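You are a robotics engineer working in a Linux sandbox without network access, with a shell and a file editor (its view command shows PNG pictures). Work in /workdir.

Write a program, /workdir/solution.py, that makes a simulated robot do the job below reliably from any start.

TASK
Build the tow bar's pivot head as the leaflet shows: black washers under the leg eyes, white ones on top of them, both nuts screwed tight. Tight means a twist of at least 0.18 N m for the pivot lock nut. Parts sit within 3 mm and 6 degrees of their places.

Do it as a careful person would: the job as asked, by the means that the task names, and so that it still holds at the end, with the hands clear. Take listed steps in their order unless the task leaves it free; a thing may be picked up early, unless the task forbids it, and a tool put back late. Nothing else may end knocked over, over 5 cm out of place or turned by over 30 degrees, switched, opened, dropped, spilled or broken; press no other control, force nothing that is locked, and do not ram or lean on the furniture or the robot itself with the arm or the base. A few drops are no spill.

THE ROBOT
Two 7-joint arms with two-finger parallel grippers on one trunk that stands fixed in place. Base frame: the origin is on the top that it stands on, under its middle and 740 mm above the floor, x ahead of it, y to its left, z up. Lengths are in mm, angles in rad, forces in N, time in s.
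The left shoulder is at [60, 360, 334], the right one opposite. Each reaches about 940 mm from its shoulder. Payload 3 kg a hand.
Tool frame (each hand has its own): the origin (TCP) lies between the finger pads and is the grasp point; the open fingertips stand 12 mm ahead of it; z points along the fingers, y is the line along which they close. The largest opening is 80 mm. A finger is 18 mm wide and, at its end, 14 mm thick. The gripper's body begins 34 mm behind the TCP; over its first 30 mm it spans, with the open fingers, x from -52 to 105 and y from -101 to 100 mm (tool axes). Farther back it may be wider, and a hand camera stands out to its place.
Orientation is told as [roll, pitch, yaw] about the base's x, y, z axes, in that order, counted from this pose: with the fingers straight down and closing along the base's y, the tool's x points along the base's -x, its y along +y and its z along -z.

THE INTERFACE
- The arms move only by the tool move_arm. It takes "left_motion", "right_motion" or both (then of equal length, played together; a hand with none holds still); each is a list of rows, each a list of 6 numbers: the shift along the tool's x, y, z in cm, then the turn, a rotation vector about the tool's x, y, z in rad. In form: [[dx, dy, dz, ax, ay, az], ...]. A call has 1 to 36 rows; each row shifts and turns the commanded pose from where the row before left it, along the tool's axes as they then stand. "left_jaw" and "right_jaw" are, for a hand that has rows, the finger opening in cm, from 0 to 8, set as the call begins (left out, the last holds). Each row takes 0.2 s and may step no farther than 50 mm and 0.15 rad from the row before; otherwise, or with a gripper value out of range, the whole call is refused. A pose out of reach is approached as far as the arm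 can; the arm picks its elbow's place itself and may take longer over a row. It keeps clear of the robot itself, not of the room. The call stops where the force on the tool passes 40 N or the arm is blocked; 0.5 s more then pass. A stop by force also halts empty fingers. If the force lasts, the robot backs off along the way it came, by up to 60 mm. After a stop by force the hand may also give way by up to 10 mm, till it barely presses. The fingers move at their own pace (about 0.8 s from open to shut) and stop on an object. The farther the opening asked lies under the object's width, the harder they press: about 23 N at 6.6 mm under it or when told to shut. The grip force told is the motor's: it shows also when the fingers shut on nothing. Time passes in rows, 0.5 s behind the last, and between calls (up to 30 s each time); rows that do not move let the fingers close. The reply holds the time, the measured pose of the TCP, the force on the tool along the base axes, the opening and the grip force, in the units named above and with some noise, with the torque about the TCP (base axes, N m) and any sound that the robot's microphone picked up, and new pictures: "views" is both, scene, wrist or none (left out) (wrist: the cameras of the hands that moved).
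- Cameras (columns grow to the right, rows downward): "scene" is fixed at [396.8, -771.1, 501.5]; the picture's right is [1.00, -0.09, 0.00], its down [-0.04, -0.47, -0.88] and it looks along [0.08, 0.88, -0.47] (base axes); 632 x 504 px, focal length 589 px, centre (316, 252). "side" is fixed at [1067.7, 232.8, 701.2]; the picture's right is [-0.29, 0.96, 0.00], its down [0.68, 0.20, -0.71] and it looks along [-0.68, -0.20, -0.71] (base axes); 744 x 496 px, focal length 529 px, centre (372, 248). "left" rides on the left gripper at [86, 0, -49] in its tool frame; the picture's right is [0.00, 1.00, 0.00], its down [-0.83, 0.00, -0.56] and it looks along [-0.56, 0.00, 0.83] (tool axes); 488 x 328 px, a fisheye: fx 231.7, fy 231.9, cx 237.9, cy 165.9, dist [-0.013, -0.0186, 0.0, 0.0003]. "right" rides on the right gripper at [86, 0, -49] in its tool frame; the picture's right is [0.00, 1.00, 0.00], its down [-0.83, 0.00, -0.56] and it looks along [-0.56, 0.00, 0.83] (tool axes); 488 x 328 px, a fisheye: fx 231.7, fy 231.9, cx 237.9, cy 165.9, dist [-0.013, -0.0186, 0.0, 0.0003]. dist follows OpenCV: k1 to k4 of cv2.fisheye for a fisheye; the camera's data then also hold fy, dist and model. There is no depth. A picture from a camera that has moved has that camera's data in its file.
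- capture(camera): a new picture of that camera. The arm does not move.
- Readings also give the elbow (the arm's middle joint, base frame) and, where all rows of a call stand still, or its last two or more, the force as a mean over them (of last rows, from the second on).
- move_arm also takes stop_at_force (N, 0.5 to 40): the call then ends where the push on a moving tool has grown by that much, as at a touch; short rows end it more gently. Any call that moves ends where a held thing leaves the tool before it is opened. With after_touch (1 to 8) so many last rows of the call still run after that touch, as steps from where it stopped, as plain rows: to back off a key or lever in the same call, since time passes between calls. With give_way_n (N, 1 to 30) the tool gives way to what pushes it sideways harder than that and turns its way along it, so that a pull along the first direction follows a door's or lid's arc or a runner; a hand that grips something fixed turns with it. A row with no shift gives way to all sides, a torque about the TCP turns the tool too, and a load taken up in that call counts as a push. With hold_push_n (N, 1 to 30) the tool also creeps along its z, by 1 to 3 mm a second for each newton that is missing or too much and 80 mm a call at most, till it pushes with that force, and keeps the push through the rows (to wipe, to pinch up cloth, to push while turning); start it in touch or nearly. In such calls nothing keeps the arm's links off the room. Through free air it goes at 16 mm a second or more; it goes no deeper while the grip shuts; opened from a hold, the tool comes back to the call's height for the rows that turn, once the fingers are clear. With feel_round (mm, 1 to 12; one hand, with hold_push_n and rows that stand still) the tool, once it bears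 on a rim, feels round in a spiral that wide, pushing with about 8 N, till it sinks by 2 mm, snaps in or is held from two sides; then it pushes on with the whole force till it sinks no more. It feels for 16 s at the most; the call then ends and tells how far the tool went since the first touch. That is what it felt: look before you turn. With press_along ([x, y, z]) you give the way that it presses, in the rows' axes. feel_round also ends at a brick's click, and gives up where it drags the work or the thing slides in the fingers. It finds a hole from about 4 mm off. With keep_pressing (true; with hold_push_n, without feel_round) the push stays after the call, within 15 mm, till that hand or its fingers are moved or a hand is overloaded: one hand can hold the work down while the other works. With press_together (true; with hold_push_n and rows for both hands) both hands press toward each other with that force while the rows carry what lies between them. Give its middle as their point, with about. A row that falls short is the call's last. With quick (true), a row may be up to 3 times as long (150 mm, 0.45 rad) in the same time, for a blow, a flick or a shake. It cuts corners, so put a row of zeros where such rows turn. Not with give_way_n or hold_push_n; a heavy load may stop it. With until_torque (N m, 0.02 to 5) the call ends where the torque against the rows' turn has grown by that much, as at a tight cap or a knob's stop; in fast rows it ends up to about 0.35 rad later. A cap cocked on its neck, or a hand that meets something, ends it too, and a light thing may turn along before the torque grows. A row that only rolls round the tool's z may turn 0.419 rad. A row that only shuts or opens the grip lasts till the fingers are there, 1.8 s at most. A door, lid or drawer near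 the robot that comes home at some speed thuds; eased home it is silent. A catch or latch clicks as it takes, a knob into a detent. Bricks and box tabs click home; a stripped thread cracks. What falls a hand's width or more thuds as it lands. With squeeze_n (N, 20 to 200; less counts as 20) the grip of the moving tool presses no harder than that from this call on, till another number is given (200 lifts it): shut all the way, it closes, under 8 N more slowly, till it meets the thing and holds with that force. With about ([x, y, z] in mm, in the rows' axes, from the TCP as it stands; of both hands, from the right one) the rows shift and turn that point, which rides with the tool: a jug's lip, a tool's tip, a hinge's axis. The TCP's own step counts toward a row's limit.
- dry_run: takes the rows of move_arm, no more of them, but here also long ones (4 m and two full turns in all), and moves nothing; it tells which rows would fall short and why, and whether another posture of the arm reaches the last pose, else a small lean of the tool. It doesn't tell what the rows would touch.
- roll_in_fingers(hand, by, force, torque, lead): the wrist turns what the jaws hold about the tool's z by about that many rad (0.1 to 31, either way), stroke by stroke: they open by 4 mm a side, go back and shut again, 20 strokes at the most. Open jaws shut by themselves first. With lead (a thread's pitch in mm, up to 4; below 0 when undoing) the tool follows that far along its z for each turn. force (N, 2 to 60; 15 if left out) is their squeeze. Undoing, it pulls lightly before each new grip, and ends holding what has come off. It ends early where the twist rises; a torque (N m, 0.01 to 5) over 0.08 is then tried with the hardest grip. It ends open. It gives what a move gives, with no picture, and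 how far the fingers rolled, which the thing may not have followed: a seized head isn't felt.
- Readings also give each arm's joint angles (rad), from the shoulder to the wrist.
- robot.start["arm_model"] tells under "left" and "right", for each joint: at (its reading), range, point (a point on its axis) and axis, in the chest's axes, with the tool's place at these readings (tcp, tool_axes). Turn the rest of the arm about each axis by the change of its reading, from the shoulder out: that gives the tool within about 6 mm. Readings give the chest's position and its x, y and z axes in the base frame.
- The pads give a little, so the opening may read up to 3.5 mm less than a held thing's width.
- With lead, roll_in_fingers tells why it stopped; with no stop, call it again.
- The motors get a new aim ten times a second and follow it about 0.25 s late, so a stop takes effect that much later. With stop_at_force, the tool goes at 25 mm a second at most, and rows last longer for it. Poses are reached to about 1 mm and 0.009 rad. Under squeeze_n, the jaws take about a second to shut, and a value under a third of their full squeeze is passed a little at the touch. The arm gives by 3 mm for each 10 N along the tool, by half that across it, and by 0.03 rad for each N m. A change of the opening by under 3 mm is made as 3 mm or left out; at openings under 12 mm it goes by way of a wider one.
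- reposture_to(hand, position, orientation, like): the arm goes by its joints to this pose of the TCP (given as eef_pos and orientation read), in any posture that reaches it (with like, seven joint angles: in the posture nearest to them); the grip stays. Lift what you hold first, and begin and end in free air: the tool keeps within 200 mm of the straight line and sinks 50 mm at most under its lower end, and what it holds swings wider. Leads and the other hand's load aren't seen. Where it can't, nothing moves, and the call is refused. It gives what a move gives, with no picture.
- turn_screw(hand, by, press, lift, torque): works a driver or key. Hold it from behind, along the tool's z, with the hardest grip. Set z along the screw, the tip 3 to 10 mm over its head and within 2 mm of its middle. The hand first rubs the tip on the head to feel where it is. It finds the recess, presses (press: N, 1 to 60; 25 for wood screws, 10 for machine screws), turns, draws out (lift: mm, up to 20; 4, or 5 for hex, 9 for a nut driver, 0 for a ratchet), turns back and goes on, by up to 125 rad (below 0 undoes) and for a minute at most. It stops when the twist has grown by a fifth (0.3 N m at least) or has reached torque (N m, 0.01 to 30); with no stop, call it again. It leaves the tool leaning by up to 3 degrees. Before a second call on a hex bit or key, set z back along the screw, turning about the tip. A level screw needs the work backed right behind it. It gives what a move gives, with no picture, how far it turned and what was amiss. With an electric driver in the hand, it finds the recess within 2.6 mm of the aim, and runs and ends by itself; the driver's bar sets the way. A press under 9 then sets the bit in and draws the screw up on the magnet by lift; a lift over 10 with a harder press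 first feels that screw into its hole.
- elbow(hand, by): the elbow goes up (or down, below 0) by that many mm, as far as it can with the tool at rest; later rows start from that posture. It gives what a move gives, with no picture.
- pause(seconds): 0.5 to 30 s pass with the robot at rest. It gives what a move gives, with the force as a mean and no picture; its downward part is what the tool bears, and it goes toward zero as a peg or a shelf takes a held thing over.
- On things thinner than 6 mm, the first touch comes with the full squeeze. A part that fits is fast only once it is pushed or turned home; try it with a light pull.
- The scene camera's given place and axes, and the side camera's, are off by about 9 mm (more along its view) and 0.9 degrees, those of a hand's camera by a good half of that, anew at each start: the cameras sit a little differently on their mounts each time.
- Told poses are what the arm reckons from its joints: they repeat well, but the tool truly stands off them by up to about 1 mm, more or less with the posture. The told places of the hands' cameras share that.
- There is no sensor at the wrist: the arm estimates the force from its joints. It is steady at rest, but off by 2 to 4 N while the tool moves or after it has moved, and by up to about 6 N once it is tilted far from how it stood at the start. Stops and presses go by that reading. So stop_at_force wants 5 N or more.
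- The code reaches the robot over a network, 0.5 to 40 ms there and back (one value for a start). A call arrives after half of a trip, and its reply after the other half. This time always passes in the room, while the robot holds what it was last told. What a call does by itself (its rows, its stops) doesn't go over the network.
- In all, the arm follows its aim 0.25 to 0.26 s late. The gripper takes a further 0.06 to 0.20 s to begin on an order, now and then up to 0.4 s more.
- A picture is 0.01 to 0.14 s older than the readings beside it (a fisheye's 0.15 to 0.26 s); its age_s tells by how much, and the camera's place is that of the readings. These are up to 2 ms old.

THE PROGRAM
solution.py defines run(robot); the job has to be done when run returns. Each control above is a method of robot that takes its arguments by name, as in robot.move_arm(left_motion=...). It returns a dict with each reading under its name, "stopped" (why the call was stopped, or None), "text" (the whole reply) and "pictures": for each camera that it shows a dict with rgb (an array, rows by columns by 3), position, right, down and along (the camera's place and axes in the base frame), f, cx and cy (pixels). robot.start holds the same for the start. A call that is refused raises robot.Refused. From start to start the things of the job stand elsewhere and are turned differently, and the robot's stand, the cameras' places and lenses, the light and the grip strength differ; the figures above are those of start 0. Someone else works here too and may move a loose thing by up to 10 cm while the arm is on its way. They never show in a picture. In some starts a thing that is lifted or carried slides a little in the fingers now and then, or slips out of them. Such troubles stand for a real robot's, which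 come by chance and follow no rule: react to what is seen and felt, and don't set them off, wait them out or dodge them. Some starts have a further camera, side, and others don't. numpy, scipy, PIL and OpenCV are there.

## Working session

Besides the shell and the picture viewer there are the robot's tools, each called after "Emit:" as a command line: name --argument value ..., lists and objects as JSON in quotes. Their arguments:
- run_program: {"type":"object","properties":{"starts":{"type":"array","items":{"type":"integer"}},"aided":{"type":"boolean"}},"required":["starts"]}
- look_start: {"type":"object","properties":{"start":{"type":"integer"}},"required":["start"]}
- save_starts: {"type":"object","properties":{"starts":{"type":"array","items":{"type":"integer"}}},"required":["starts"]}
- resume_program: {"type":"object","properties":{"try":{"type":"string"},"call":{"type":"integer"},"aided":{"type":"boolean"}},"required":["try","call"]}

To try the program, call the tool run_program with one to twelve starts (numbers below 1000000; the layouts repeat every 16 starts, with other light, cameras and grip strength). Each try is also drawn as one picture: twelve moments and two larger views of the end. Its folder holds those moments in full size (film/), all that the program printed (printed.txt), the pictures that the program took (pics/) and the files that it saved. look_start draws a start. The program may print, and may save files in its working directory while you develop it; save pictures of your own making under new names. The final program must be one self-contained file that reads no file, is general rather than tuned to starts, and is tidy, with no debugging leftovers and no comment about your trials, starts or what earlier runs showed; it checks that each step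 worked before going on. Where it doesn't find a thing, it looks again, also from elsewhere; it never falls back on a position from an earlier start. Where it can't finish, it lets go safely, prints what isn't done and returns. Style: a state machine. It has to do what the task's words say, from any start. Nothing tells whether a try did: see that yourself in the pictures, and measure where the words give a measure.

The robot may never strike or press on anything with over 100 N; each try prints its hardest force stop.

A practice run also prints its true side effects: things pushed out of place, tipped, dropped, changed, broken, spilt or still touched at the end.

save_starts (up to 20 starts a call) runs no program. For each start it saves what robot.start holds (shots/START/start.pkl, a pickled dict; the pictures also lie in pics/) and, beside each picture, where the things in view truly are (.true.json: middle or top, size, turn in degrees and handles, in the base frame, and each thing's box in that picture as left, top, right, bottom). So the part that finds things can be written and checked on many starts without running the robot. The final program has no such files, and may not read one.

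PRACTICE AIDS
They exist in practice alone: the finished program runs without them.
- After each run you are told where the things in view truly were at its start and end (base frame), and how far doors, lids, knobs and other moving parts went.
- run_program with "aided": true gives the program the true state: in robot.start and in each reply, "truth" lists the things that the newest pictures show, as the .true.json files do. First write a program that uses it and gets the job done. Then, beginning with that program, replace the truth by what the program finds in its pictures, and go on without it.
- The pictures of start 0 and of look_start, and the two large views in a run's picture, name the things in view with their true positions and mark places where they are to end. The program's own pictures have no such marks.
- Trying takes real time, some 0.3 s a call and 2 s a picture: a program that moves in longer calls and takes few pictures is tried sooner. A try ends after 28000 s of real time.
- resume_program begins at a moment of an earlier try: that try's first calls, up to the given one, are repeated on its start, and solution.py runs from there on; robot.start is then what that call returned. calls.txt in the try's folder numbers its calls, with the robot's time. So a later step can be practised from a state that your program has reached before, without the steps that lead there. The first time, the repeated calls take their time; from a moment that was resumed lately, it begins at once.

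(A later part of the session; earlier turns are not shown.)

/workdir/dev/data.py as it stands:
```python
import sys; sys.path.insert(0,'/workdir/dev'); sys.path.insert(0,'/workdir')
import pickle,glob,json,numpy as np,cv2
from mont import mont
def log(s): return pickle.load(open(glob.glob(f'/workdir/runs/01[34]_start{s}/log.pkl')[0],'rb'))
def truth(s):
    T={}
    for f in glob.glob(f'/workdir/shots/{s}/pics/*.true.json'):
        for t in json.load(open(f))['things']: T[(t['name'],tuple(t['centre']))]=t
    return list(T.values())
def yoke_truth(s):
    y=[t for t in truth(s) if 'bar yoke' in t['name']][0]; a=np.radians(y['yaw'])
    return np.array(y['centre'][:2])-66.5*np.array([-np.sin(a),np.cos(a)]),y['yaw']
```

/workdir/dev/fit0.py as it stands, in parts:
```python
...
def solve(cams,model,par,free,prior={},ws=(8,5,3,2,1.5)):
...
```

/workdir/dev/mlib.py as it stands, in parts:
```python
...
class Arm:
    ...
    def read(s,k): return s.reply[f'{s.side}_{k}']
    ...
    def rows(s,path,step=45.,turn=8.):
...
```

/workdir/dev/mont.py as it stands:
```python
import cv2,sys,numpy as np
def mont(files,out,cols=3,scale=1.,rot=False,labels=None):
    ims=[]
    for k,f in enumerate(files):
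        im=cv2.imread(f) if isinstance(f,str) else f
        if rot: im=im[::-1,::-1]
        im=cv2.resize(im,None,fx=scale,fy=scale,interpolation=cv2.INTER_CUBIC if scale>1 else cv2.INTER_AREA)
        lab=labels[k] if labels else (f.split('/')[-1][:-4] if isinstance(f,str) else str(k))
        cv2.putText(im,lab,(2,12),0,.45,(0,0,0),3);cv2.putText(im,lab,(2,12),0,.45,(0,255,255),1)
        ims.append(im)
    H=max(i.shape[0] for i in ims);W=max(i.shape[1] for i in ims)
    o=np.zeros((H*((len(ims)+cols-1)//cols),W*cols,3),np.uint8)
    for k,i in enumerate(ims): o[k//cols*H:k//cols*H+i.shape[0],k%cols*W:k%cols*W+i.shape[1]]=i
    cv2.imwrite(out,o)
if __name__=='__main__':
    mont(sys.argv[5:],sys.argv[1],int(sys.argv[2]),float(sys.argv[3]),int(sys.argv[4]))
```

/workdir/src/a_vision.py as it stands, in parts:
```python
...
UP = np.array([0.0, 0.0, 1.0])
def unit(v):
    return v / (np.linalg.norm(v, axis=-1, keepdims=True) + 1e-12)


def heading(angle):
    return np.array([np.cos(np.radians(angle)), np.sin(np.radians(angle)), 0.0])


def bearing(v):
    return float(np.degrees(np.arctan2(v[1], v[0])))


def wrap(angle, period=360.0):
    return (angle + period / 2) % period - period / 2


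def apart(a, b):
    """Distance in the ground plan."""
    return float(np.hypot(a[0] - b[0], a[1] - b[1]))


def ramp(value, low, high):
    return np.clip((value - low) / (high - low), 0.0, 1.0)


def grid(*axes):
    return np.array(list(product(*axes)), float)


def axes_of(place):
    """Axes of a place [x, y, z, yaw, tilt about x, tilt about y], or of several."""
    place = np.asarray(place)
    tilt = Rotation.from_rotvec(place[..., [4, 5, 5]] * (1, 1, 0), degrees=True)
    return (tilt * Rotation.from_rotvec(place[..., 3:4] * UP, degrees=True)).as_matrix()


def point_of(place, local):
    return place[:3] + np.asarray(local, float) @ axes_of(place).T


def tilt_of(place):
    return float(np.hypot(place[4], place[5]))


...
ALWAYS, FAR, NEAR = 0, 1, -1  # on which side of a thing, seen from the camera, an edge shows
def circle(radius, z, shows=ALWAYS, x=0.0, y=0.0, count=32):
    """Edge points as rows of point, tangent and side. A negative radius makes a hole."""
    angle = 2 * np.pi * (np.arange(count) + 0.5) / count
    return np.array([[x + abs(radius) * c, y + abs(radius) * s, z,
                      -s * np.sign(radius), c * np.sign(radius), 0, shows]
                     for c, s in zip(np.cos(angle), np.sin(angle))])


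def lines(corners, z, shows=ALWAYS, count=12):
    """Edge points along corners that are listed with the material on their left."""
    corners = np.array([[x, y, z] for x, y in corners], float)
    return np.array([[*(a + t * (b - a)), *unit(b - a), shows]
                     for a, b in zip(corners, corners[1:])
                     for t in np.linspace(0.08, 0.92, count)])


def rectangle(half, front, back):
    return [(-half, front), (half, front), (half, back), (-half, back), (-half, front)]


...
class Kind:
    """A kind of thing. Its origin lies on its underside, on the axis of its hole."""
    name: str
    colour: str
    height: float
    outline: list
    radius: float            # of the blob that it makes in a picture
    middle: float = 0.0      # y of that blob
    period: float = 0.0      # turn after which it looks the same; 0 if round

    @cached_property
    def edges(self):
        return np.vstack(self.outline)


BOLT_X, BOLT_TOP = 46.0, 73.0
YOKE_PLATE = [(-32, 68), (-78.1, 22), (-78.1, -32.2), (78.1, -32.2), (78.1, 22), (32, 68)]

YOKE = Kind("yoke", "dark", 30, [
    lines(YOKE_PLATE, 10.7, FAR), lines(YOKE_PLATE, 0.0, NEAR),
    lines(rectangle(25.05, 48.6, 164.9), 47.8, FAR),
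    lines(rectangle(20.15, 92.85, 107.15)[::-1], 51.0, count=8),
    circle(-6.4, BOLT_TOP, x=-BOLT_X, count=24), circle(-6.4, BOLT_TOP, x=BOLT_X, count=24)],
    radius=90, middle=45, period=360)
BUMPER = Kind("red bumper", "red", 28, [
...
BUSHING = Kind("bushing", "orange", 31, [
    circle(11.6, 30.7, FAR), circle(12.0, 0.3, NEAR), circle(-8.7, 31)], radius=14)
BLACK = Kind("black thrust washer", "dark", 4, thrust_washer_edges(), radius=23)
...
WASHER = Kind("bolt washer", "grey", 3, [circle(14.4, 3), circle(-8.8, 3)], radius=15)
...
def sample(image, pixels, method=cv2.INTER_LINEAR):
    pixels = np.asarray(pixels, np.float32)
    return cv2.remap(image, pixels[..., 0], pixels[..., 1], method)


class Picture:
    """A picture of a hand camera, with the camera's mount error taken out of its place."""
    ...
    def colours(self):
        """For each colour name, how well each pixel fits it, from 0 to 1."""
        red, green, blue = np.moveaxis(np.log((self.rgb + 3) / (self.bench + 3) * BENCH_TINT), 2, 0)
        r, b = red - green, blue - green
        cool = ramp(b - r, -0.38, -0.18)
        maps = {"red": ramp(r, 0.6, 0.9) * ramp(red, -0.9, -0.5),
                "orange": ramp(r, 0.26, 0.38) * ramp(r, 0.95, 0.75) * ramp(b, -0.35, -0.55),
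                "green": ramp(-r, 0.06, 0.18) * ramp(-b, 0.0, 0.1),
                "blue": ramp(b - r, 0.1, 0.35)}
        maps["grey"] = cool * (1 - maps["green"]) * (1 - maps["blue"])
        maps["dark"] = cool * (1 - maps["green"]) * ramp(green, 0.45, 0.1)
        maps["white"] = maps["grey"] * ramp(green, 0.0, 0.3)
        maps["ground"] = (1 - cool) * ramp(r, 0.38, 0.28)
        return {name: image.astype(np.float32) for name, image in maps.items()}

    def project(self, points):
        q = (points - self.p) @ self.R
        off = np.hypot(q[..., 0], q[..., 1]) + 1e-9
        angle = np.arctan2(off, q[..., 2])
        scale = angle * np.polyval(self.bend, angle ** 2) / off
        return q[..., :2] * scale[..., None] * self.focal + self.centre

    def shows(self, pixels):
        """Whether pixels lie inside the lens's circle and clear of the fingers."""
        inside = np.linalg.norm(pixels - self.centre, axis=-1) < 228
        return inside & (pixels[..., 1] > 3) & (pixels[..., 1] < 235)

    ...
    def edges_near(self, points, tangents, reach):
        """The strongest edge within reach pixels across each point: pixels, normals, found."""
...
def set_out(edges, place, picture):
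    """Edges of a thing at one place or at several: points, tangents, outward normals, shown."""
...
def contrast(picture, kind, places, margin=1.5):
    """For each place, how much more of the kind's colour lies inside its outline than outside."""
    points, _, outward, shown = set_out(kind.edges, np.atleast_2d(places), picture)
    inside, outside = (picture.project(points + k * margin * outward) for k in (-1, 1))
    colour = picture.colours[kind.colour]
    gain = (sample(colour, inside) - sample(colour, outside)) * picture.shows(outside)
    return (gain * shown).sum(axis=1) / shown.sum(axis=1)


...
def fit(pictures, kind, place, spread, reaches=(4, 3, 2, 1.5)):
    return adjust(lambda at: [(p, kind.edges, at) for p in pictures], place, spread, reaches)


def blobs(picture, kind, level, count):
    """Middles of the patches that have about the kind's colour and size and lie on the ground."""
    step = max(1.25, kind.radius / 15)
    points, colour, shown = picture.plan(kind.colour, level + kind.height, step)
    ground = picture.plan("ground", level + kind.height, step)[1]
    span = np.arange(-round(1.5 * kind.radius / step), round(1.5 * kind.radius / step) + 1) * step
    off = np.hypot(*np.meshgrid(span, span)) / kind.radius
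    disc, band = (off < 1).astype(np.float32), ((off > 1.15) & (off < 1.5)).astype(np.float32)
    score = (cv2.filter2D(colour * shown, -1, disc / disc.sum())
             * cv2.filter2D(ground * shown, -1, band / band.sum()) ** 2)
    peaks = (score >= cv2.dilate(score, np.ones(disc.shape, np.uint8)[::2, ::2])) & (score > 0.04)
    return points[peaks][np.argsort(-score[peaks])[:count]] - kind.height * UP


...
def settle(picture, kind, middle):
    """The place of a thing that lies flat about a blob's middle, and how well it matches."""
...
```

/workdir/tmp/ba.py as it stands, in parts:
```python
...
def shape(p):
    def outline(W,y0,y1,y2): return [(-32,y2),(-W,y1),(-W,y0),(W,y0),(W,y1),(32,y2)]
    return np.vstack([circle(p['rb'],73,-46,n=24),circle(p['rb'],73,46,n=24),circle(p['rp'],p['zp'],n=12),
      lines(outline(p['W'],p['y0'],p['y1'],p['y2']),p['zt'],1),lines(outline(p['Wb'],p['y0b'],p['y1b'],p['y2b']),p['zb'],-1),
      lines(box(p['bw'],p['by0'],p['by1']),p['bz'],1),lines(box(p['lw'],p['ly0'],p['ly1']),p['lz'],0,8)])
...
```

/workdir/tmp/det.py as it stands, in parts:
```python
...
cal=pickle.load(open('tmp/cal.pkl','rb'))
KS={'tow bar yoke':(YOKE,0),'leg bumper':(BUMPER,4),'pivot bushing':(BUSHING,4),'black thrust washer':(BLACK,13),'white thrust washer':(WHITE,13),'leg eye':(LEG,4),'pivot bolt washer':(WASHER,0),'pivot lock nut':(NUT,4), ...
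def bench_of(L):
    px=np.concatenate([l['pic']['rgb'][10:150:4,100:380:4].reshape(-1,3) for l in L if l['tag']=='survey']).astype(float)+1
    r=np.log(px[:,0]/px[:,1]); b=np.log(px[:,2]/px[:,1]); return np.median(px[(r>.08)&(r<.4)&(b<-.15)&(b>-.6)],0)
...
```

View /workdir/tmp/a.png

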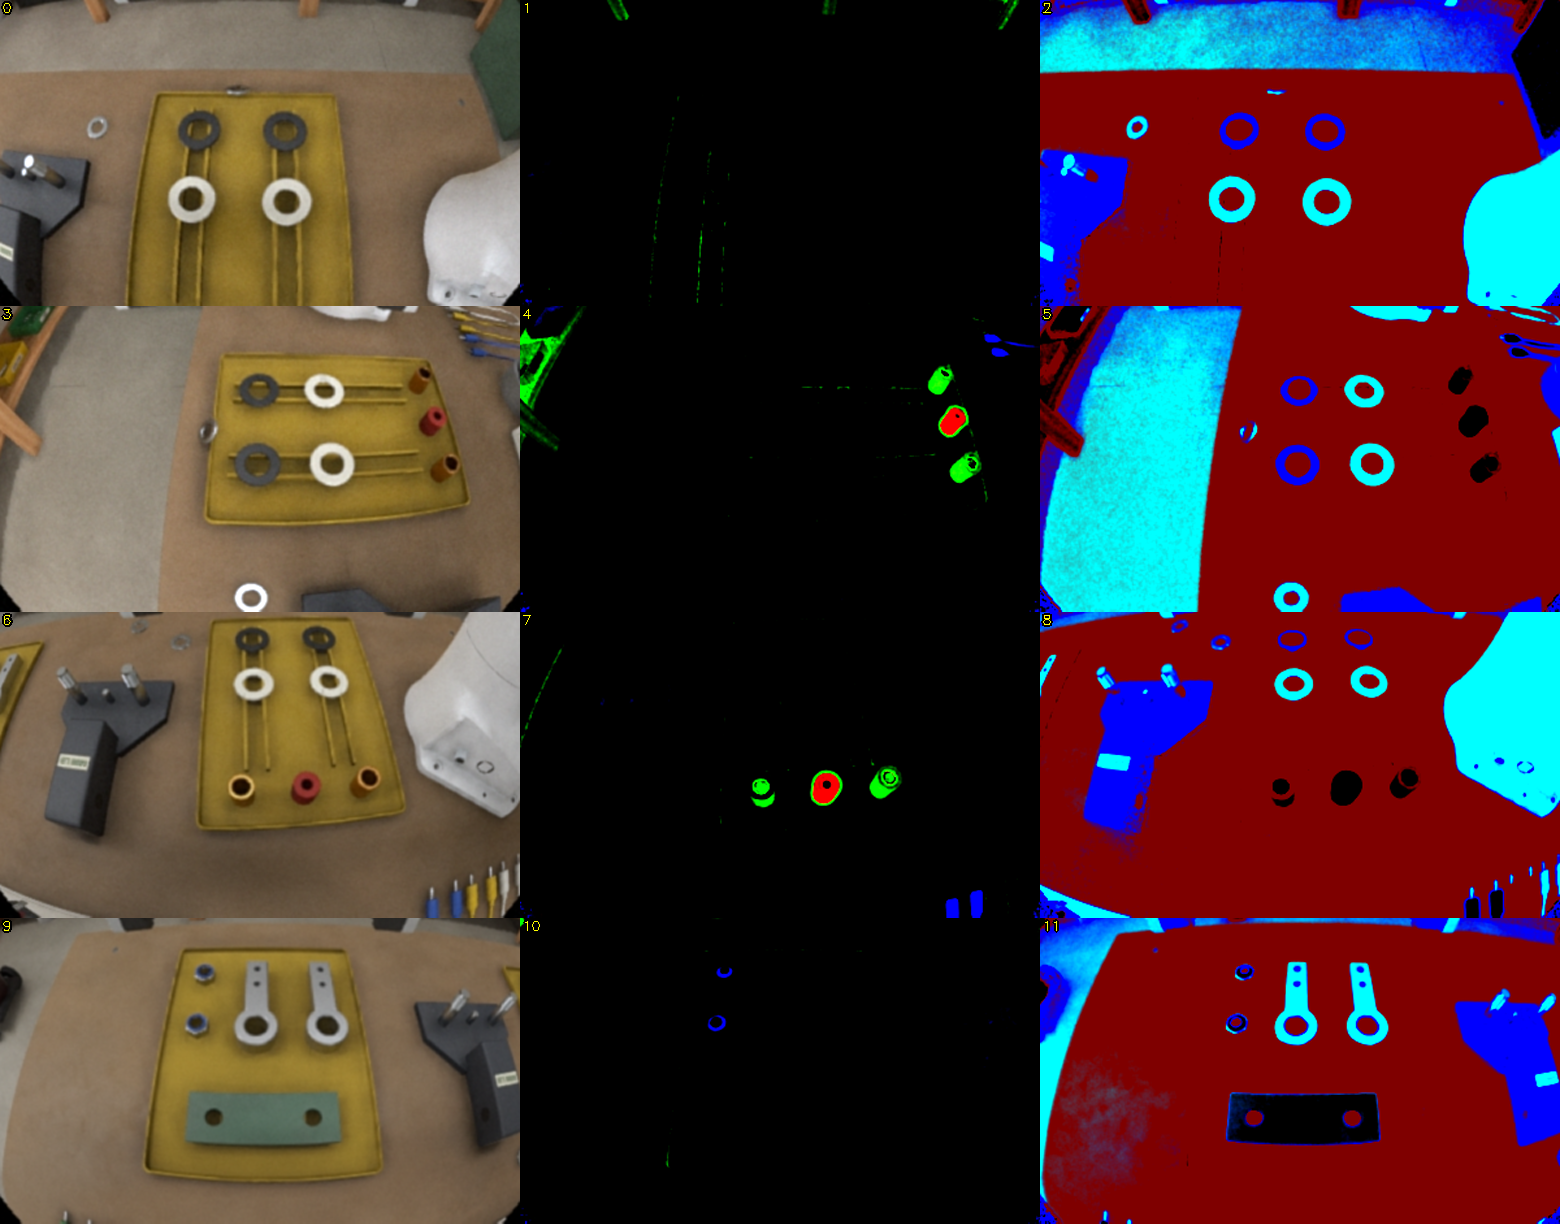

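```bash
cd /workdir; python3 - <<'E'
s=open('src/a_vision.py').read()
s=s.replace('''    outline: list
    radius: float            # of the blob that it makes in a picture
''','''    outline: list            # edges at which its colour ends
    radius: float            # of the blob that it makes in a picture
    details: tuple = ()      # further edges
''').replace('''    @cached_property
    def edges(self):
        return np.vstack(self.outline)
''','''    @cached_property
    def border(self):
        return np.vstack(self.outline)

    @cached_property
    def edges(self):
        return np.vstack([*self.outline, *self.details])
''')
s=s.replace('''    lines(rectangle(25.05, 48.6, 164.9), 47.8, FAR),
    lines(rectangle(20.15, 92.85, 107.15)[::-1], 51.0, count=8),
    circle(-6.4, BOLT_TOP, x=-BOLT_X, count=24), circle(-6.4, BOLT_TOP, x=BOLT_X, count=24)],
    radius=90, middle=45, period=360)''','''    lines(rectangle(25.05, 48.6, 164.9), 47.8, FAR)], radius=90, middle=45, period=360,
    details=(lines(rectangle(20.15, 92.85, 107.15), 51.0, count=8),
             *(circle(6.4, BOLT_TOP, x=x, count=24) for x in (-BOLT_X, BOLT_X))))''').replace('Kind("yoke", "dark"','Kind("yoke", "grey"')
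s=s.replace('''circle(11.6, 30.7, FAR), circle(12.0, 0.3, NEAR), circle(-8.7, 31)], radius=14)''','''circle(11.6, 30.7, FAR), circle(12.0, 0.3, NEAR)], radius=14, details=(circle(-8.7, 31),))''')
s=s.replace("set_out(kind.edges, np.atleast_2d(places), picture)","set_out(kind.border, np.atleast_2d(places), picture)")
s=s.replace('''        maps = {"red": ramp(r, 0.6, 0.9) * ramp(red, -0.9, -0.5),
                "orange": ramp(r, 0.26, 0.38) * ramp(r, 0.95, 0.75) * ramp(b, -0.35, -0.55),
                "green": ramp(-r, 0.06, 0.18) * ramp(-b, 0.0, 0.1),
                "blue": ramp(b - r, 0.1, 0.35)}
        maps["grey"] = cool * (1 - maps["green"]) * (1 - maps["blue"])
        maps["dark"] = cool * (1 - maps["green"]) * ramp(green, 0.45, 0.1)
''','''        maps = {"red": ramp(r, 0.65, 0.95) * ramp(b - r, -1.9, -1.6) * ramp(red, -0.9, -0.5),
                "green": ramp(-r, 0.06, 0.18) * ramp(-b, 0.0, 0.1),
                "blue": ramp(b - r, -0.1, 0.25)}
        near_red = cv2.dilate(maps["red"] * ramp(b, -0.5, -0.3), np.ones((7, 7), np.uint8))
        maps["orange"] = ramp(r, 0.23, 0.35) * ramp(b, -0.35, -0.5) * (1 - near_red)
        maps["grey"] = cool * (1 - maps["green"]) * ramp(b - r, 0.4, 0.2)
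        maps["dark"] = maps["grey"] * ramp(green, 0.3, -0.05)
''')
s=s.replace('''(score > 0.04)
    return points[peaks][np.argsort(-score[peaks])[:count]] - kind.height * UP''','''(score > 0.02)
    return points[peaks][np.argsort(-score[peaks])[:count]] - kind.height * UP''')
s+='''

def crossing(pictures, points):
    """The point nearest to the lines of sight from each camera through its point."""
    across = [np.eye(3) - np.outer(d, d) for d in (unit(q - p.p) for p, q in zip(pictures, points))]
    return np.linalg.solve(sum(across) + 1e-4 * np.eye(3),
                           sum(a @ p.p for a, p in zip(across, pictures)) + 1e-4 * points[0])


def match(pictures, kind, place):
    return float(np.mean([contrast(picture, kind, place)[0] for picture in pictures]))


def fit_leaning(pictures, kind, centre):
    """The place of a ring that leans, from a rough centre, and the share of edges that fit."""
    tilts = [tilt * heading(way)[:2] for tilt in (15, 28, 41) for way in range(0, 360, 20)]
    span = np.arange(-4, 5, 2)
    places = np.array([[*(centre + shift), 0, *tilt]
                       for tilt in tilts for shift in grid(span, span, 1.5 * span[1:-1])])
    places[:, :3] -= kind.height * axes_of(places)[:, :, 2]
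    score = sum(contrast(picture, kind, places, 2.0) for picture in pictures).reshape(len(tilts), -1)
    best = places.reshape(len(tilts), -1, 6)[np.arange(len(tilts)), score.argmax(axis=1)]
    fits = [fit(pictures, kind, place, [3, 3, 3, 0, 8, 8])
            for place in best[np.argsort(-score.max(axis=1))[:6]]]
    return max(fits, key=lambda result: result[1] + match(pictures, kind, result[0]))
'''
open('src/a_vision.py','w').write(s)
E
cat > tmp/close.py <<'E'
import sys; sys.path.insert(0,'tmp'); A=sys.argv[1:]; sys.argv=['x']
from det import *
for n,(K,lev) in KS.items():
    if K is YOKE or (A and not any(a in n for a in A)): continue
    R=[]
    for s in range(16):
        L=log(s); be=bench_of(L); I=[i for i,l in enumerate(L) if l['tag']==n][::2]
        for i in I:
            pics=[Picture(l['pic'],cal[s][6:],be) for l in L[i:i+2]]
            def ang(p): d=unit(p[:3]-pics[0].p)@pics[0].R; return np.hypot(3*d[0],d[1]+.2)
            t=min(places(s,n),key=ang); M=[]
            for p in pics:
                B=blobs(p,K,lev,12); M.append(min(B,key=lambda m:apart(m,t)) if len(B) else t[:3]+99)
            if max(apart(m,t) for m in M)>30: print('  lost',s,np.round(t),np.round(M)); continue
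            pl,sh,c=settle(pics[0],K,M[0]); z1=pl[2]-t[2]
            pl,sh=fit(pics,K,pl,[5,5,8,4 if K.period else 0,0,0],(6,4,3,2,1.5)); c=match(pics,K,pl)
            if K is WASHER and (sh<.85 or t[4]>5):
                p2,s2=fit_leaning(pics,K,crossing(pics,[m+K.height*UP for m in M])); print('  lean',s,t[4],'flat',round(sh,2),round(c,2),'tilted',round(s2,2),round(match(pics,K,p2),2),np.round(point_of(p2,[0,0,1.5]),1),np.round(t[:2]),round(tilt_of(p2)),round(bearing(axes_of(p2)[:,2])))
            if t[4]<5: R.append(np.r_[pl[:3]-t[:3],wrap(pl[3]-t[3],K.period) if K.period else 0,z1,sh,c])
    R=np.array(R); print(n,len(R),'mean',R.mean(0).round(2),'sd',R.std(0).round(2),'min',R[:,5:].min(0).round(2))
E
python3 tmp/det.py | cut -c1-260; python3 tmp/close.py
```

```text
tow bar yoke 1.43 median 0.61 
  worst true [(0.34, 0.81, 0.42, 12, 3), (0.34, 0.83, 0.41, 1, 3), (0.38, 0.78, 0.49, 8, 3), (0.44, 0.86, 0.51, 6, 3), (0.53, 0.82, 0.65, 10, 5)] 
  best false 37 [(0.08, 0.43, 0.18, 1, [440, -48, -3, 221]), (0.04, 0.27, 0.13, 12, [421, 3, 1, 197]), (0.03, 0.22, 0.12, 1, [439, -3, -2, 168]), (0.02, 0.21, 0.08, 10, [318, -456, -1, 224])]
leg bumper 0.66 median 0.46 
  worst true [(0.34, 0.96, 0.36, 8, 2), (0.35, 0.9, 0.39, 10, 4), (0.36, 0.94, 0.39, 14, 5), (0.37, 1.0, 0.37, 12, 3), (0.4, 1.0, 0.4, 1, 3)] 
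  best false 4 [(0.02, 0.28, 0.07, 5, [137, -131, 9, 0]), (0.01, 0.27, 0.04, 10, [184, -145, 2, 0]), (0.0, 0.46, 0.0, 9, [142, -132, 5, 0]), (0.0, 0.33, 0.01, 0, [170, -84, 3, 0])]
pivot bushing 0.83 median 0.505 
  worst true [(0.32, 0.84, 0.38, 8, 2), (0.36, 1.0, 0.36, 6, 2), (0.38, 0.58, 0.65, 7, 4), (0.39, 0.71, 0.55, 7, 5), (0.4, 1.0, 0.4, 1, 2)] 
  best false 383 [(0.11, 0.48, 0.23, 10, [246, -108, 3, 0]), (0.08, 0.44, 0.18, 10, [127, -171, 5, 0]), (0.07, 0.4, 0.18, 15, [602, 349, 4, 0]), (0.07, 0.37, 0.19, 11, [147, -136, 11, 0])]
black thrust washer 0.77 median 0.375 
  worst true [(0.19, 0.69, 0.27, 10, 3), (0.24, 0.86, 0.28, 9, 3), (0.28, 0.8, 0.35, 5, 3), (0.3, 0.84, 0.36, 10, 3), (0.31, 0.89, 0.35, 2, 3)] 
  best false 413 [(0.08, 0.32, 0.24, 6, [389, -90, 11, 0]), (0.06, 0.26, 0.22, 8, [485, 2, 12, 0]), (0.05, 0.53, 0.09, 2, [-5, -109, 11, 0]), (0.05, 0.47, 0.11, 3, [-6, -112, 12, 0])]
white thrust washer 0.77 median 0.975 
  worst true [(0.87, 0.94, 0.92, 12, 4), (0.88, 0.92, 0.95, 5, 4), (0.88, 0.92, 0.96, 6, 4), (0.93, 0.95, 0.97, 9, 5), (0.93, 0.97, 0.96, 2, 6)] 
  best false 373 [(0.61, 0.95, 0.64, 10, [564, 98, 14, 0]), (0.61, 0.95, 0.64, 10, [564, 98, 14, 0]), (0.59, 0.84, 0.7, 10, [610, 148, 15, 0]), (0.58, 0.89, 0.65, 10, [620, 154, 14, 0])]
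leg eye 4.51 median 0.8049999999999999 
  worst true [(0.54, 0.89, 0.61, 7, 2), (0.55, 0.91, 0.6, 14, 2), (0.6, 1.0, 0.6, 13, 2), (0.64, 1.0, 0.64, 4, 3), (0.65, 0.99, 0.66, 10, 3)] 
  best false 435 [(0.43, 0.66, 0.66, 12, [298, -166, -3, 40]), (0.43, 0.65, 0.66, 12, [236, -229, -4, 41]), (0.4, 0.74, 0.54, 2, [316, -181, -3, 47]), (0.38, 0.59, 0.65, 6, [237, -230, -3, 50])]
pivot bolt washer 0.94 median 0.41 
  worst true [(0, 0, 0, 2, 0), (0.12, 0.48, 0.24, 1, 1), (0.21, 0.53, 0.39, 3, 6), (0.3, 0.84, 0.36, 4, 2), (0.31, 0.94, 0.34, 7, 1)] 
  best false 438 [(0.45, 0.76, 0.59, 2, [704, 227, -1, 0]), (0.42, 0.7, 0.6, 7, [705, 226, -1, 0]), (0.41, 0.79, 0.52, 12, [761, 169, -1, 0]), (0.4, 0.69, 0.58, 0, [760, 168, -1, 0])]
pivot lock nut 0.91 median 0.125 
  worst true [(0.03, 0.58, 0.04, 14, 1), (0.04, 0.5, 0.08, 7, 1), (0.05, 0.47, 0.11, 11, 1), (0.05, 0.52, 0.1, 11, 2), (0.06, 0.55, 0.11, 0, 1)] 
  best false 476 [(0.16, 0.64, 0.25, 2, [463, -145, 2, 0]), (0.15, 0.67, 0.22, 5, [458, -196, 1, 0]), (0.14, 0.65, 0.22, 5, [458, -196, 1, 0]), (0.14, 0.62, 0.22, 5, [458, -196, 1, 0])]
yoke top plate 0.65 median 0.43 
  worst true [(0.32, 0.72, 0.45, 7, 1), (0.32, 0.89, 0.36, 5, 3), (0.35, 0.75, 0.47, 14, 2), (0.36, 0.81, 0.45, 15, 1), (0.38, 0.73, 0.53, 11, 1)] 
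  best false 45 [(0.06, 0.36, 0.16, 0, [580, 237, 13, 24]), (0.05, 0.4, 0.12, 15, [580, 238, 12, 24]), (0.04, 0.35, 0.13, 0, [587, 275, 13, 45]), (0.04, 0.31, 0.12, 5, [463, 209, 14, 146])]
leg bumper 16 mean [-0.26 -0.54 -1.25  0.   -1.38  0.87  0.8 ] sd [0.88 0.7  0.7  0.   0.61 0.11 0.13] min [0.5  0.48]
pivot bushing 16 mean [ 1.   -0.8  -6.45  0.   -6.06  0.47  0.62] sd [0.75 0.75 2.05 0.   1.4  0.04 0.11] min [0.4  0.45]
black thrust washer 16 mean [-0.17 -0.72 -1.28  0.   -0.68  0.72  0.69] sd [0.94 0.79 0.42 0.   0.32 0.05 0.07] min [0.65 0.59]
white thrust washer 16 mean [-0.53 -0.38 -0.88  0.   -0.86  0.79  0.91] sd [0.85 0.72 0.63 0.   0.55 0.05 0.05] min [0.67 0.81]
  lost 0 [644. 188.   4.  45.   0.   0.] [[668. 165.   4.]
 [643. 188.   4.]]
  lost 12 [644. 188.   4.  45.   0.   0.] [[666. 164.   4.]
 [643. 189.   4.]]
  lost 15 [644. 188.   4.  45.   0.   0.] [[692. 218.   4.]
 [642. 189.   4.]]
leg eye 13 mean [-0.    0.18 -1.28 -0.09 -2.37  0.69  0.99] sd [0.58 0.96 0.4  0.1  0.57 0.04 0.01] min [0.62 0.95]
  lean 0 0.0 flat 0.68 0.98 tilted 0.73 0.98 [303.3 -35.1   0.9] [304. -35.] 5 66
  lean 0 0.0 flat 0.67 0.89 tilted 0.67 0.9 [ 387.3 -278.6    0.4] [ 388. -278.] 3 -26
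  lean 1 0.0 flat 0.65 0.95 tilted 0.67 0.94 [ 4.922e+02 -1.380e+02  2.000e-01] [ 492. -138.] 4 63
  lean 1 40.0 flat 0.25 -0.01 tilted 0.61 0.23 [  92.6 -171.8   10.8] [  90. -173.] 36 -140
  lean 2 0.0 flat 0.7 0.9 tilted 0.69 0.91 [ 465.2 -144.7   -1.5] [ 465. -145.] 4 156
  lean 2 41.0 flat 0.33 -0.0 tilted 0.65 0.28 [ 377.9 -299.6   10.7] [ 380. -301.] 39 -41
  lean 3 31.0 flat 0.4 0.49 tilted 0.68 0.79 [ 330.5 -103.2    7.9] [ 332. -101.] 32 52
  lean 3 0.0 flat 0.71 0.84 tilted 0.79 0.83 [ 357.9 -317.3    1.4] [ 360. -316.] 3 18
  lean 4 0.0 flat 0.71 0.91 tilted 0.73 0.92 [ 5.877e+02 -7.840e+01  1.000e-01] [587. -78.] 4 122
  lean 4 0.0 flat 0.74 0.95 tilted 0.8 0.96 [ 359.8 -107.1    0.8] [ 360. -107.] 3 123
  lean 5 0.0 flat 0.7 0.97 tilted 0.73 0.97 [ 4.588e+02 -1.980e+02  2.000e-01] [ 459. -199.] 4 56
  lean 5 0.0 flat 0.7 0.97 tilted 0.69 0.96 [ 250.7 -151.9    4.8] [ 250. -153.] 4 95
  lean 6 0.0 flat 0.7 0.95 tilted 0.8 0.96 [231.1  67.1   0.5] [231.  68.] 4 158
  lean 6 0.0 flat 0.73 0.72 tilted 0.63 0.68 [ 136.9 -281.2   -5.1] [ 142. -276.] 6 17
  lean 7 0.0 flat 0.69 0.86 tilted 0.72 0.9 [ 529.5 -148.1    0. ] [ 529. -148.] 5 99
  lean 7 28.0 flat 0.33 0.58 tilted 0.55 0.87 [ 338.4 -122.1   11.2] [ 337. -122.] 23 -140
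  lean 8 0.0 flat 0.7 0.93 tilted 0.8 0.95 [233.6  85.6   1. ] [235.  86.] 5 98
  lean 8 0.0 flat 0.79 0.63 tilted 0.8 0.66 [  45.8 -158.4   -1.4] [  47. -156.] 4 83
  lean 9 0.0 flat 0.7 0.94 tilted 0.66 0.93 [ 492.7 -173.7    0.7] [ 493. -175.] 4 -165
  lean 9 0.0 flat 0.68 0.95 tilted 0.69 0.95 [ 4.101e+02 -1.991e+02 -3.000e-01] [ 410. -200.] 4 143
  lean 10 0.0 flat 0.7 0.93 tilted 0.73 0.94 [205.8  35.3   1.2] [207.  34.] 5 68
  lean 10 0.0 flat 0.59 0.76 tilted 0.58 0.75 [ 212.2 -354.2    0.6] [ 216. -352.] 6 30
  lean 11 0.0 flat 0.63 0.91 tilted 0.64 0.92 [ 506.  -113.6    0.6] [ 506. -114.] 4 78
  lean 11 0.0 flat 0.77 0.78 tilted 0.79 0.8 [ 295.2 -367.8    2.5] [ 293. -368.] 1 9
  lean 12 0.0 flat 0.74 0.97 tilted 0.72 0.98 [207.7  40.3   1.7] [209.  39.] 2 117
  lean 12 0.0 flat 0.81 0.79 tilted 0.77 0.81 [ 194.  -377.8    0.5] [ 195. -379.] 3 26
  lean 13 0.0 flat 0.79 0.91 tilted 0.84 0.92 [268.   81.2   2. ] [269.  81.] 3 162
  lean 13 0.0 flat 0.79 0.74 tilted 0.8 0.76 [ 244.5 -391.1    0.7] [ 245. -391.] 4 52
  lean 14 0.0 flat 0.59 0.89 tilted 0.66 0.89 [ 453.6 -148.1   -0.6] [ 453. -149.] 5 -151
  lean 14 0.0 flat 0.76 0.62 tilted 0.5 0.52 [  78.6 -108.3   16.1] [  71. -120.] 9 -95
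  lean 15 0.0 flat 0.66 0.98 tilted 0.67 0.98 [ 462.6 -145.2    0. ] [ 463. -145.] 5 92
  lean 15 0.0 flat 0.81 0.76 tilted 0.82 0.77 [ 238.6 -392.7    2.2] [ 239. -394.] 1 149
pivot bolt washer 28 mean [-0.38  0.44 -0.41  0.   -0.69  0.71  0.87] sd [0.76 0.74 0.92 0.   1.24 0.06 0.1 ] min [0.59 0.62]
pivot lock nut 16 mean [-0.14 -0.05 -0.35  0.    0.6   0.7   0.79] sd [0.69 0.75 0.81 0.   1.07 0.08 0.05] min [0.54 0.63]
yoke top plate 16 mean [ 0.16 -0.24 -0.09 -0.02 -0.26  0.84  0.69] sd [0.62 0.78 0.09 0.05 0.16 0.03 0.07] min [0.75 0.57]
```

```bash
cd /workdir; cat >> dev/data.py <<'E'
def overlay(V,pic,edges,place,size=260,half=None):
    P,T,_,sh=V.set_out(edges,place,pic); uv=pic.project(P); c=(uv.max(0)+uv.min(0))/2; half=half or (uv.max(0)-uv.min(0)).max()*.65; k=size/2/half
    g=(np.arange(size)-size/2+.5)/k; im=V.sample(pic.rgb,np.stack(np.meshgrid(c[0]+g,c[1]+g),-1),cv2.INTER_CUBIC)
    im=np.ascontiguousarray(np.clip(im*110/pic.bench[1],0,255).astype(np.uint8)[...,::-1])
    q,n,ok=pic.edges_near(P,T,1.5); e=np.abs(((uv-q)*n).sum(1))
    for a,o,s,ee in zip(uv,ok,sh,e):
        if s: cv2.circle(im,tuple(int(x) for x in (a-c)*k+size/2),1,(0,255,0) if o and ee<.6 else (0,0,255),-1)
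    return im[::-1,::-1].copy()
E
cat > tmp/close2.py <<'E'
import sys; sys.path.insert(0,'tmp'); A=sys.argv[1:]; sys.argv=['x']
from det import *; import a_vision as V
ims=[]
for n in ('pivot bushing','black thrust washer','leg eye','pivot bolt washer'):
    K,lev=KS[n]
    for s in (2,7,13):
        L=log(s); be=bench_of(L); i=[i for i,l in enumerate(L) if l['tag']==n][0]
        pics=[Picture(l['pic'],cal[s][6:],be) for l in L[i:i+2]]
        def ang(p): d=unit(p[:3]-pics[0].p)@pics[0].R; return np.hypot(3*d[0],d[1]+.2)
        t=min(places(s,n),key=ang)
        pl,sh=fit(pics,K,t,[2,2,0,1 if K.period else 0,0,0],(3,2,1.5))
        ims+=[overlay(V,p,K.edges if K is not LEG else K.edges[:62],pl) for p in pics]
mont(ims,'tmp/a.png',6)
E
python3 tmp/close2.py
```

```text
(no output)
```

View /workdir/tmp/a.png

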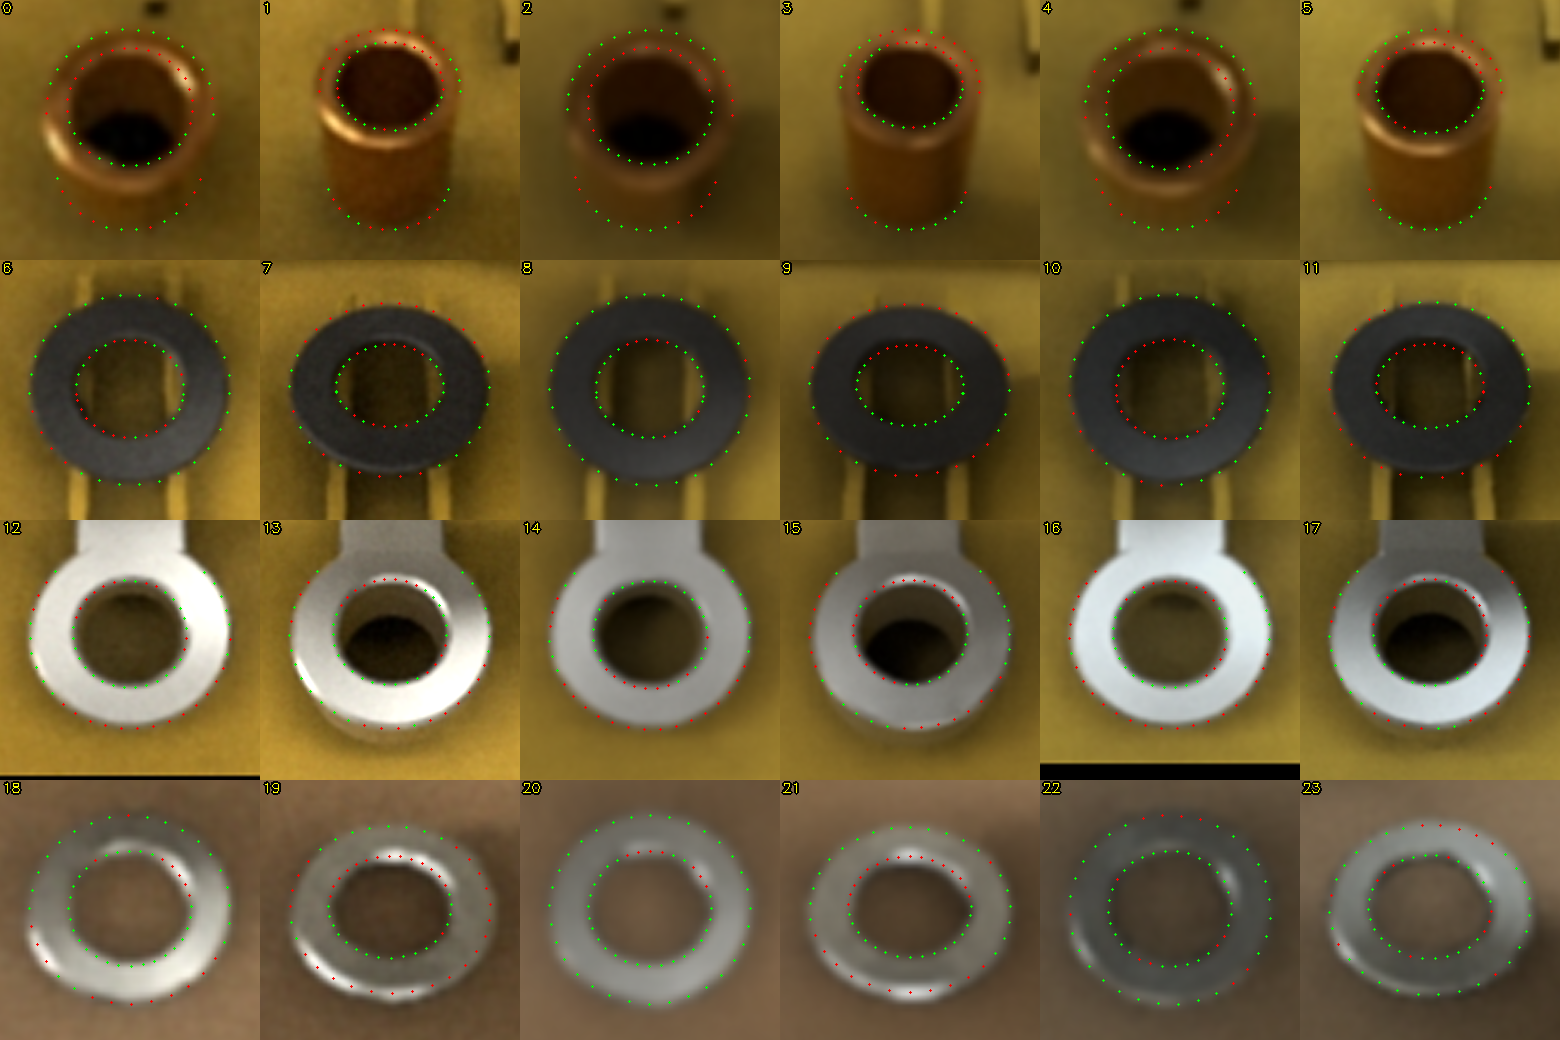

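```bash
cd /workdir; cat > tmp/dims.py <<'E'
import sys; sys.path.insert(0,'tmp'); A=sys.argv[1:]; sys.argv=['x']
from det import *; import a_vision as V
from scipy.optimize import least_squares
M={'leg bumper':[(12.7,27.5,FAR),(12.7,.5,NEAR),(-5.5,27.7,FAR),(-5.3,27.5,NEAR)],
'pivot bushing':[(11.7,30.3,FAR),(11.8,30,NEAR),(-8.9,30.7,FAR),(-8.5,30,NEAR),(11.8,.5,NEAR)],
'black thrust washer':[(22.6,3.3,FAR),(22.6,1,NEAR),(-12.7,3.3,FAR),(-12.7,1,NEAR)],
'white thrust washer':[(22.6,3.3,FAR),(22.6,1,NEAR),(-12.7,3.3,FAR),(-12.7,1,NEAR)],
'leg eye':[(22.5,22.5,FAR),(22.5,22.3,NEAR),(-12.9,22.5,FAR),(-12.6,22,NEAR)],
'pivot bolt washer':[(14.4,2.5,FAR),(14.6,2,NEAR),(-8.8,2.5,FAR),(-8.6,2,NEAR)],
'pivot lock nut':[(10.8,15.7,FAR),(10.8,15,NEAR),(-8.4,15.7,FAR),(-8.4,15,NEAR)]}
for n,m in M.items():
    K,lev=KS[n]; I=[]
    for s in range(16):
        L=log(s); be=bench_of(L)
        for i in [i for i,l in enumerate(L) if l['tag']==n][::2]:
            pics=[Picture(l['pic'],cal[s][6:],be) for l in L[i:i+2]]
            def ang(p): d=unit(p[:3]-pics[0].p)@pics[0].R; return np.hypot(3*d[0],d[1]+.2)
            t=min(places(s,n),key=ang)
            if t[4]<5 and not(s==13 and K is BUMPER): I.append([pics,t.copy(),t[2]])
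    m=np.array(m,float)
    for it in range(4):
        def E(m): return [circle(*r)[np.r_[0:20,28:32]] if K is LEG and r[0]>0 else circle(*r) for r in m]
        ed=np.vstack(E(m)); ring=np.concatenate([np.full(len(e),j) for j,e in enumerate(E(m))]); rows=[];rhs=[];sh=[]
        for k,inst in enumerate(I):
            inst[1],q=fit(inst[0],replace(K,outline=[ed],details=()),inst[1],[2,2,0,0,0,0],(2,1.5)); sh.append(q)
            for p in inst[0]:
                P,T,O,vis=set_out(ed,inst[1],p); q,nn,ok=p.edges_near(P,T,1.5); ok&=vis&p.shows(q); uv=p.project(P)
                d=lambda D:((p.project(P+.01*D)-uv)*nn).sum(1)/.01
                J=np.zeros((len(P),2*len(m)+3*len(I))); a=np.arange(len(P)); J[a,2*ring]=d(O); J[a,2*ring+1]=d(UP)
                for c in range(3): J[:,2*len(m)+3*k+c]=d(np.eye(3)[c])
                rows.append(J[ok]); rhs.append(((q-uv)*nn).sum(1)[ok])
        J=np.vstack(rows); r=np.concatenate(rhs); pr=np.r_[np.full(2*len(m),30.),np.tile([0,0,20],len(I))]+1e-3; x=np.zeros(J.shape[1])
        for _ in range(6): w=1/(1+((r-J@x)/.4)**2); x=np.linalg.solve(J.T@(J*w[:,None])+np.diag(pr),J.T@(w*r))
        m[:,:2]+=x[:2*len(m)].reshape(-1,2)
    dz=x[2*len(m)+2::3]
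    print(n,m.round(2).tolist(),'share',np.round([np.mean(sh),np.min(sh)],2),'dz sd',dz.std().round(2))
E
python3 tmp/dims.py
```

```text
leg bumper [[12.94, 27.17, 1.0], [12.79, 0.56, -1.0], [-5.44, 27.46, 1.0], [-5.43, 27.15, -1.0]] share [0.93 0.75] dz sd 0.04
pivot bushing [[11.79, 30.8, 1.0], [11.97, 30.18, -1.0], [-8.4, 30.41, 1.0], [-8.19, 30.31, -1.0], [11.63, 0.37, -1.0]] share [0.79 0.68] dz sd 0.06
black thrust washer [[22.92, 2.57, 1.0], [22.86, 1.43, -1.0], [-12.66, 3.2, 1.0], [-12.26, 2.25, -1.0]] share [0.74 0.66] dz sd 0.05
white thrust washer [[22.91, 2.97, 1.0], [22.91, 1.37, -1.0], [-12.42, 3.01, 1.0], [-12.41, 1.55, -1.0]] share [0.89 0.81] dz sd 0.04
leg eye [[22.1, 23.11, 1.0], [22.78, 22.26, -1.0], [-12.96, 22.61, 1.0], [-13.01, 20.82, -1.0]] share [0.68 0.58] dz sd 0.03
pivot bolt washer [[14.25, 3.21, 1.0], [14.54, 1.66, -1.0], [-8.89, 2.94, 1.0], [-8.76, 1.85, -1.0]] share [0.82 0.74] dz sd 0.04
pivot lock nut [[11.19, 15.18, 1.0], [10.95, 15.11, -1.0], [-8.27, 15.85, 1.0], [-8.16, 14.71, -1.0]] share [0.73 0.45] dz sd 0.06
```

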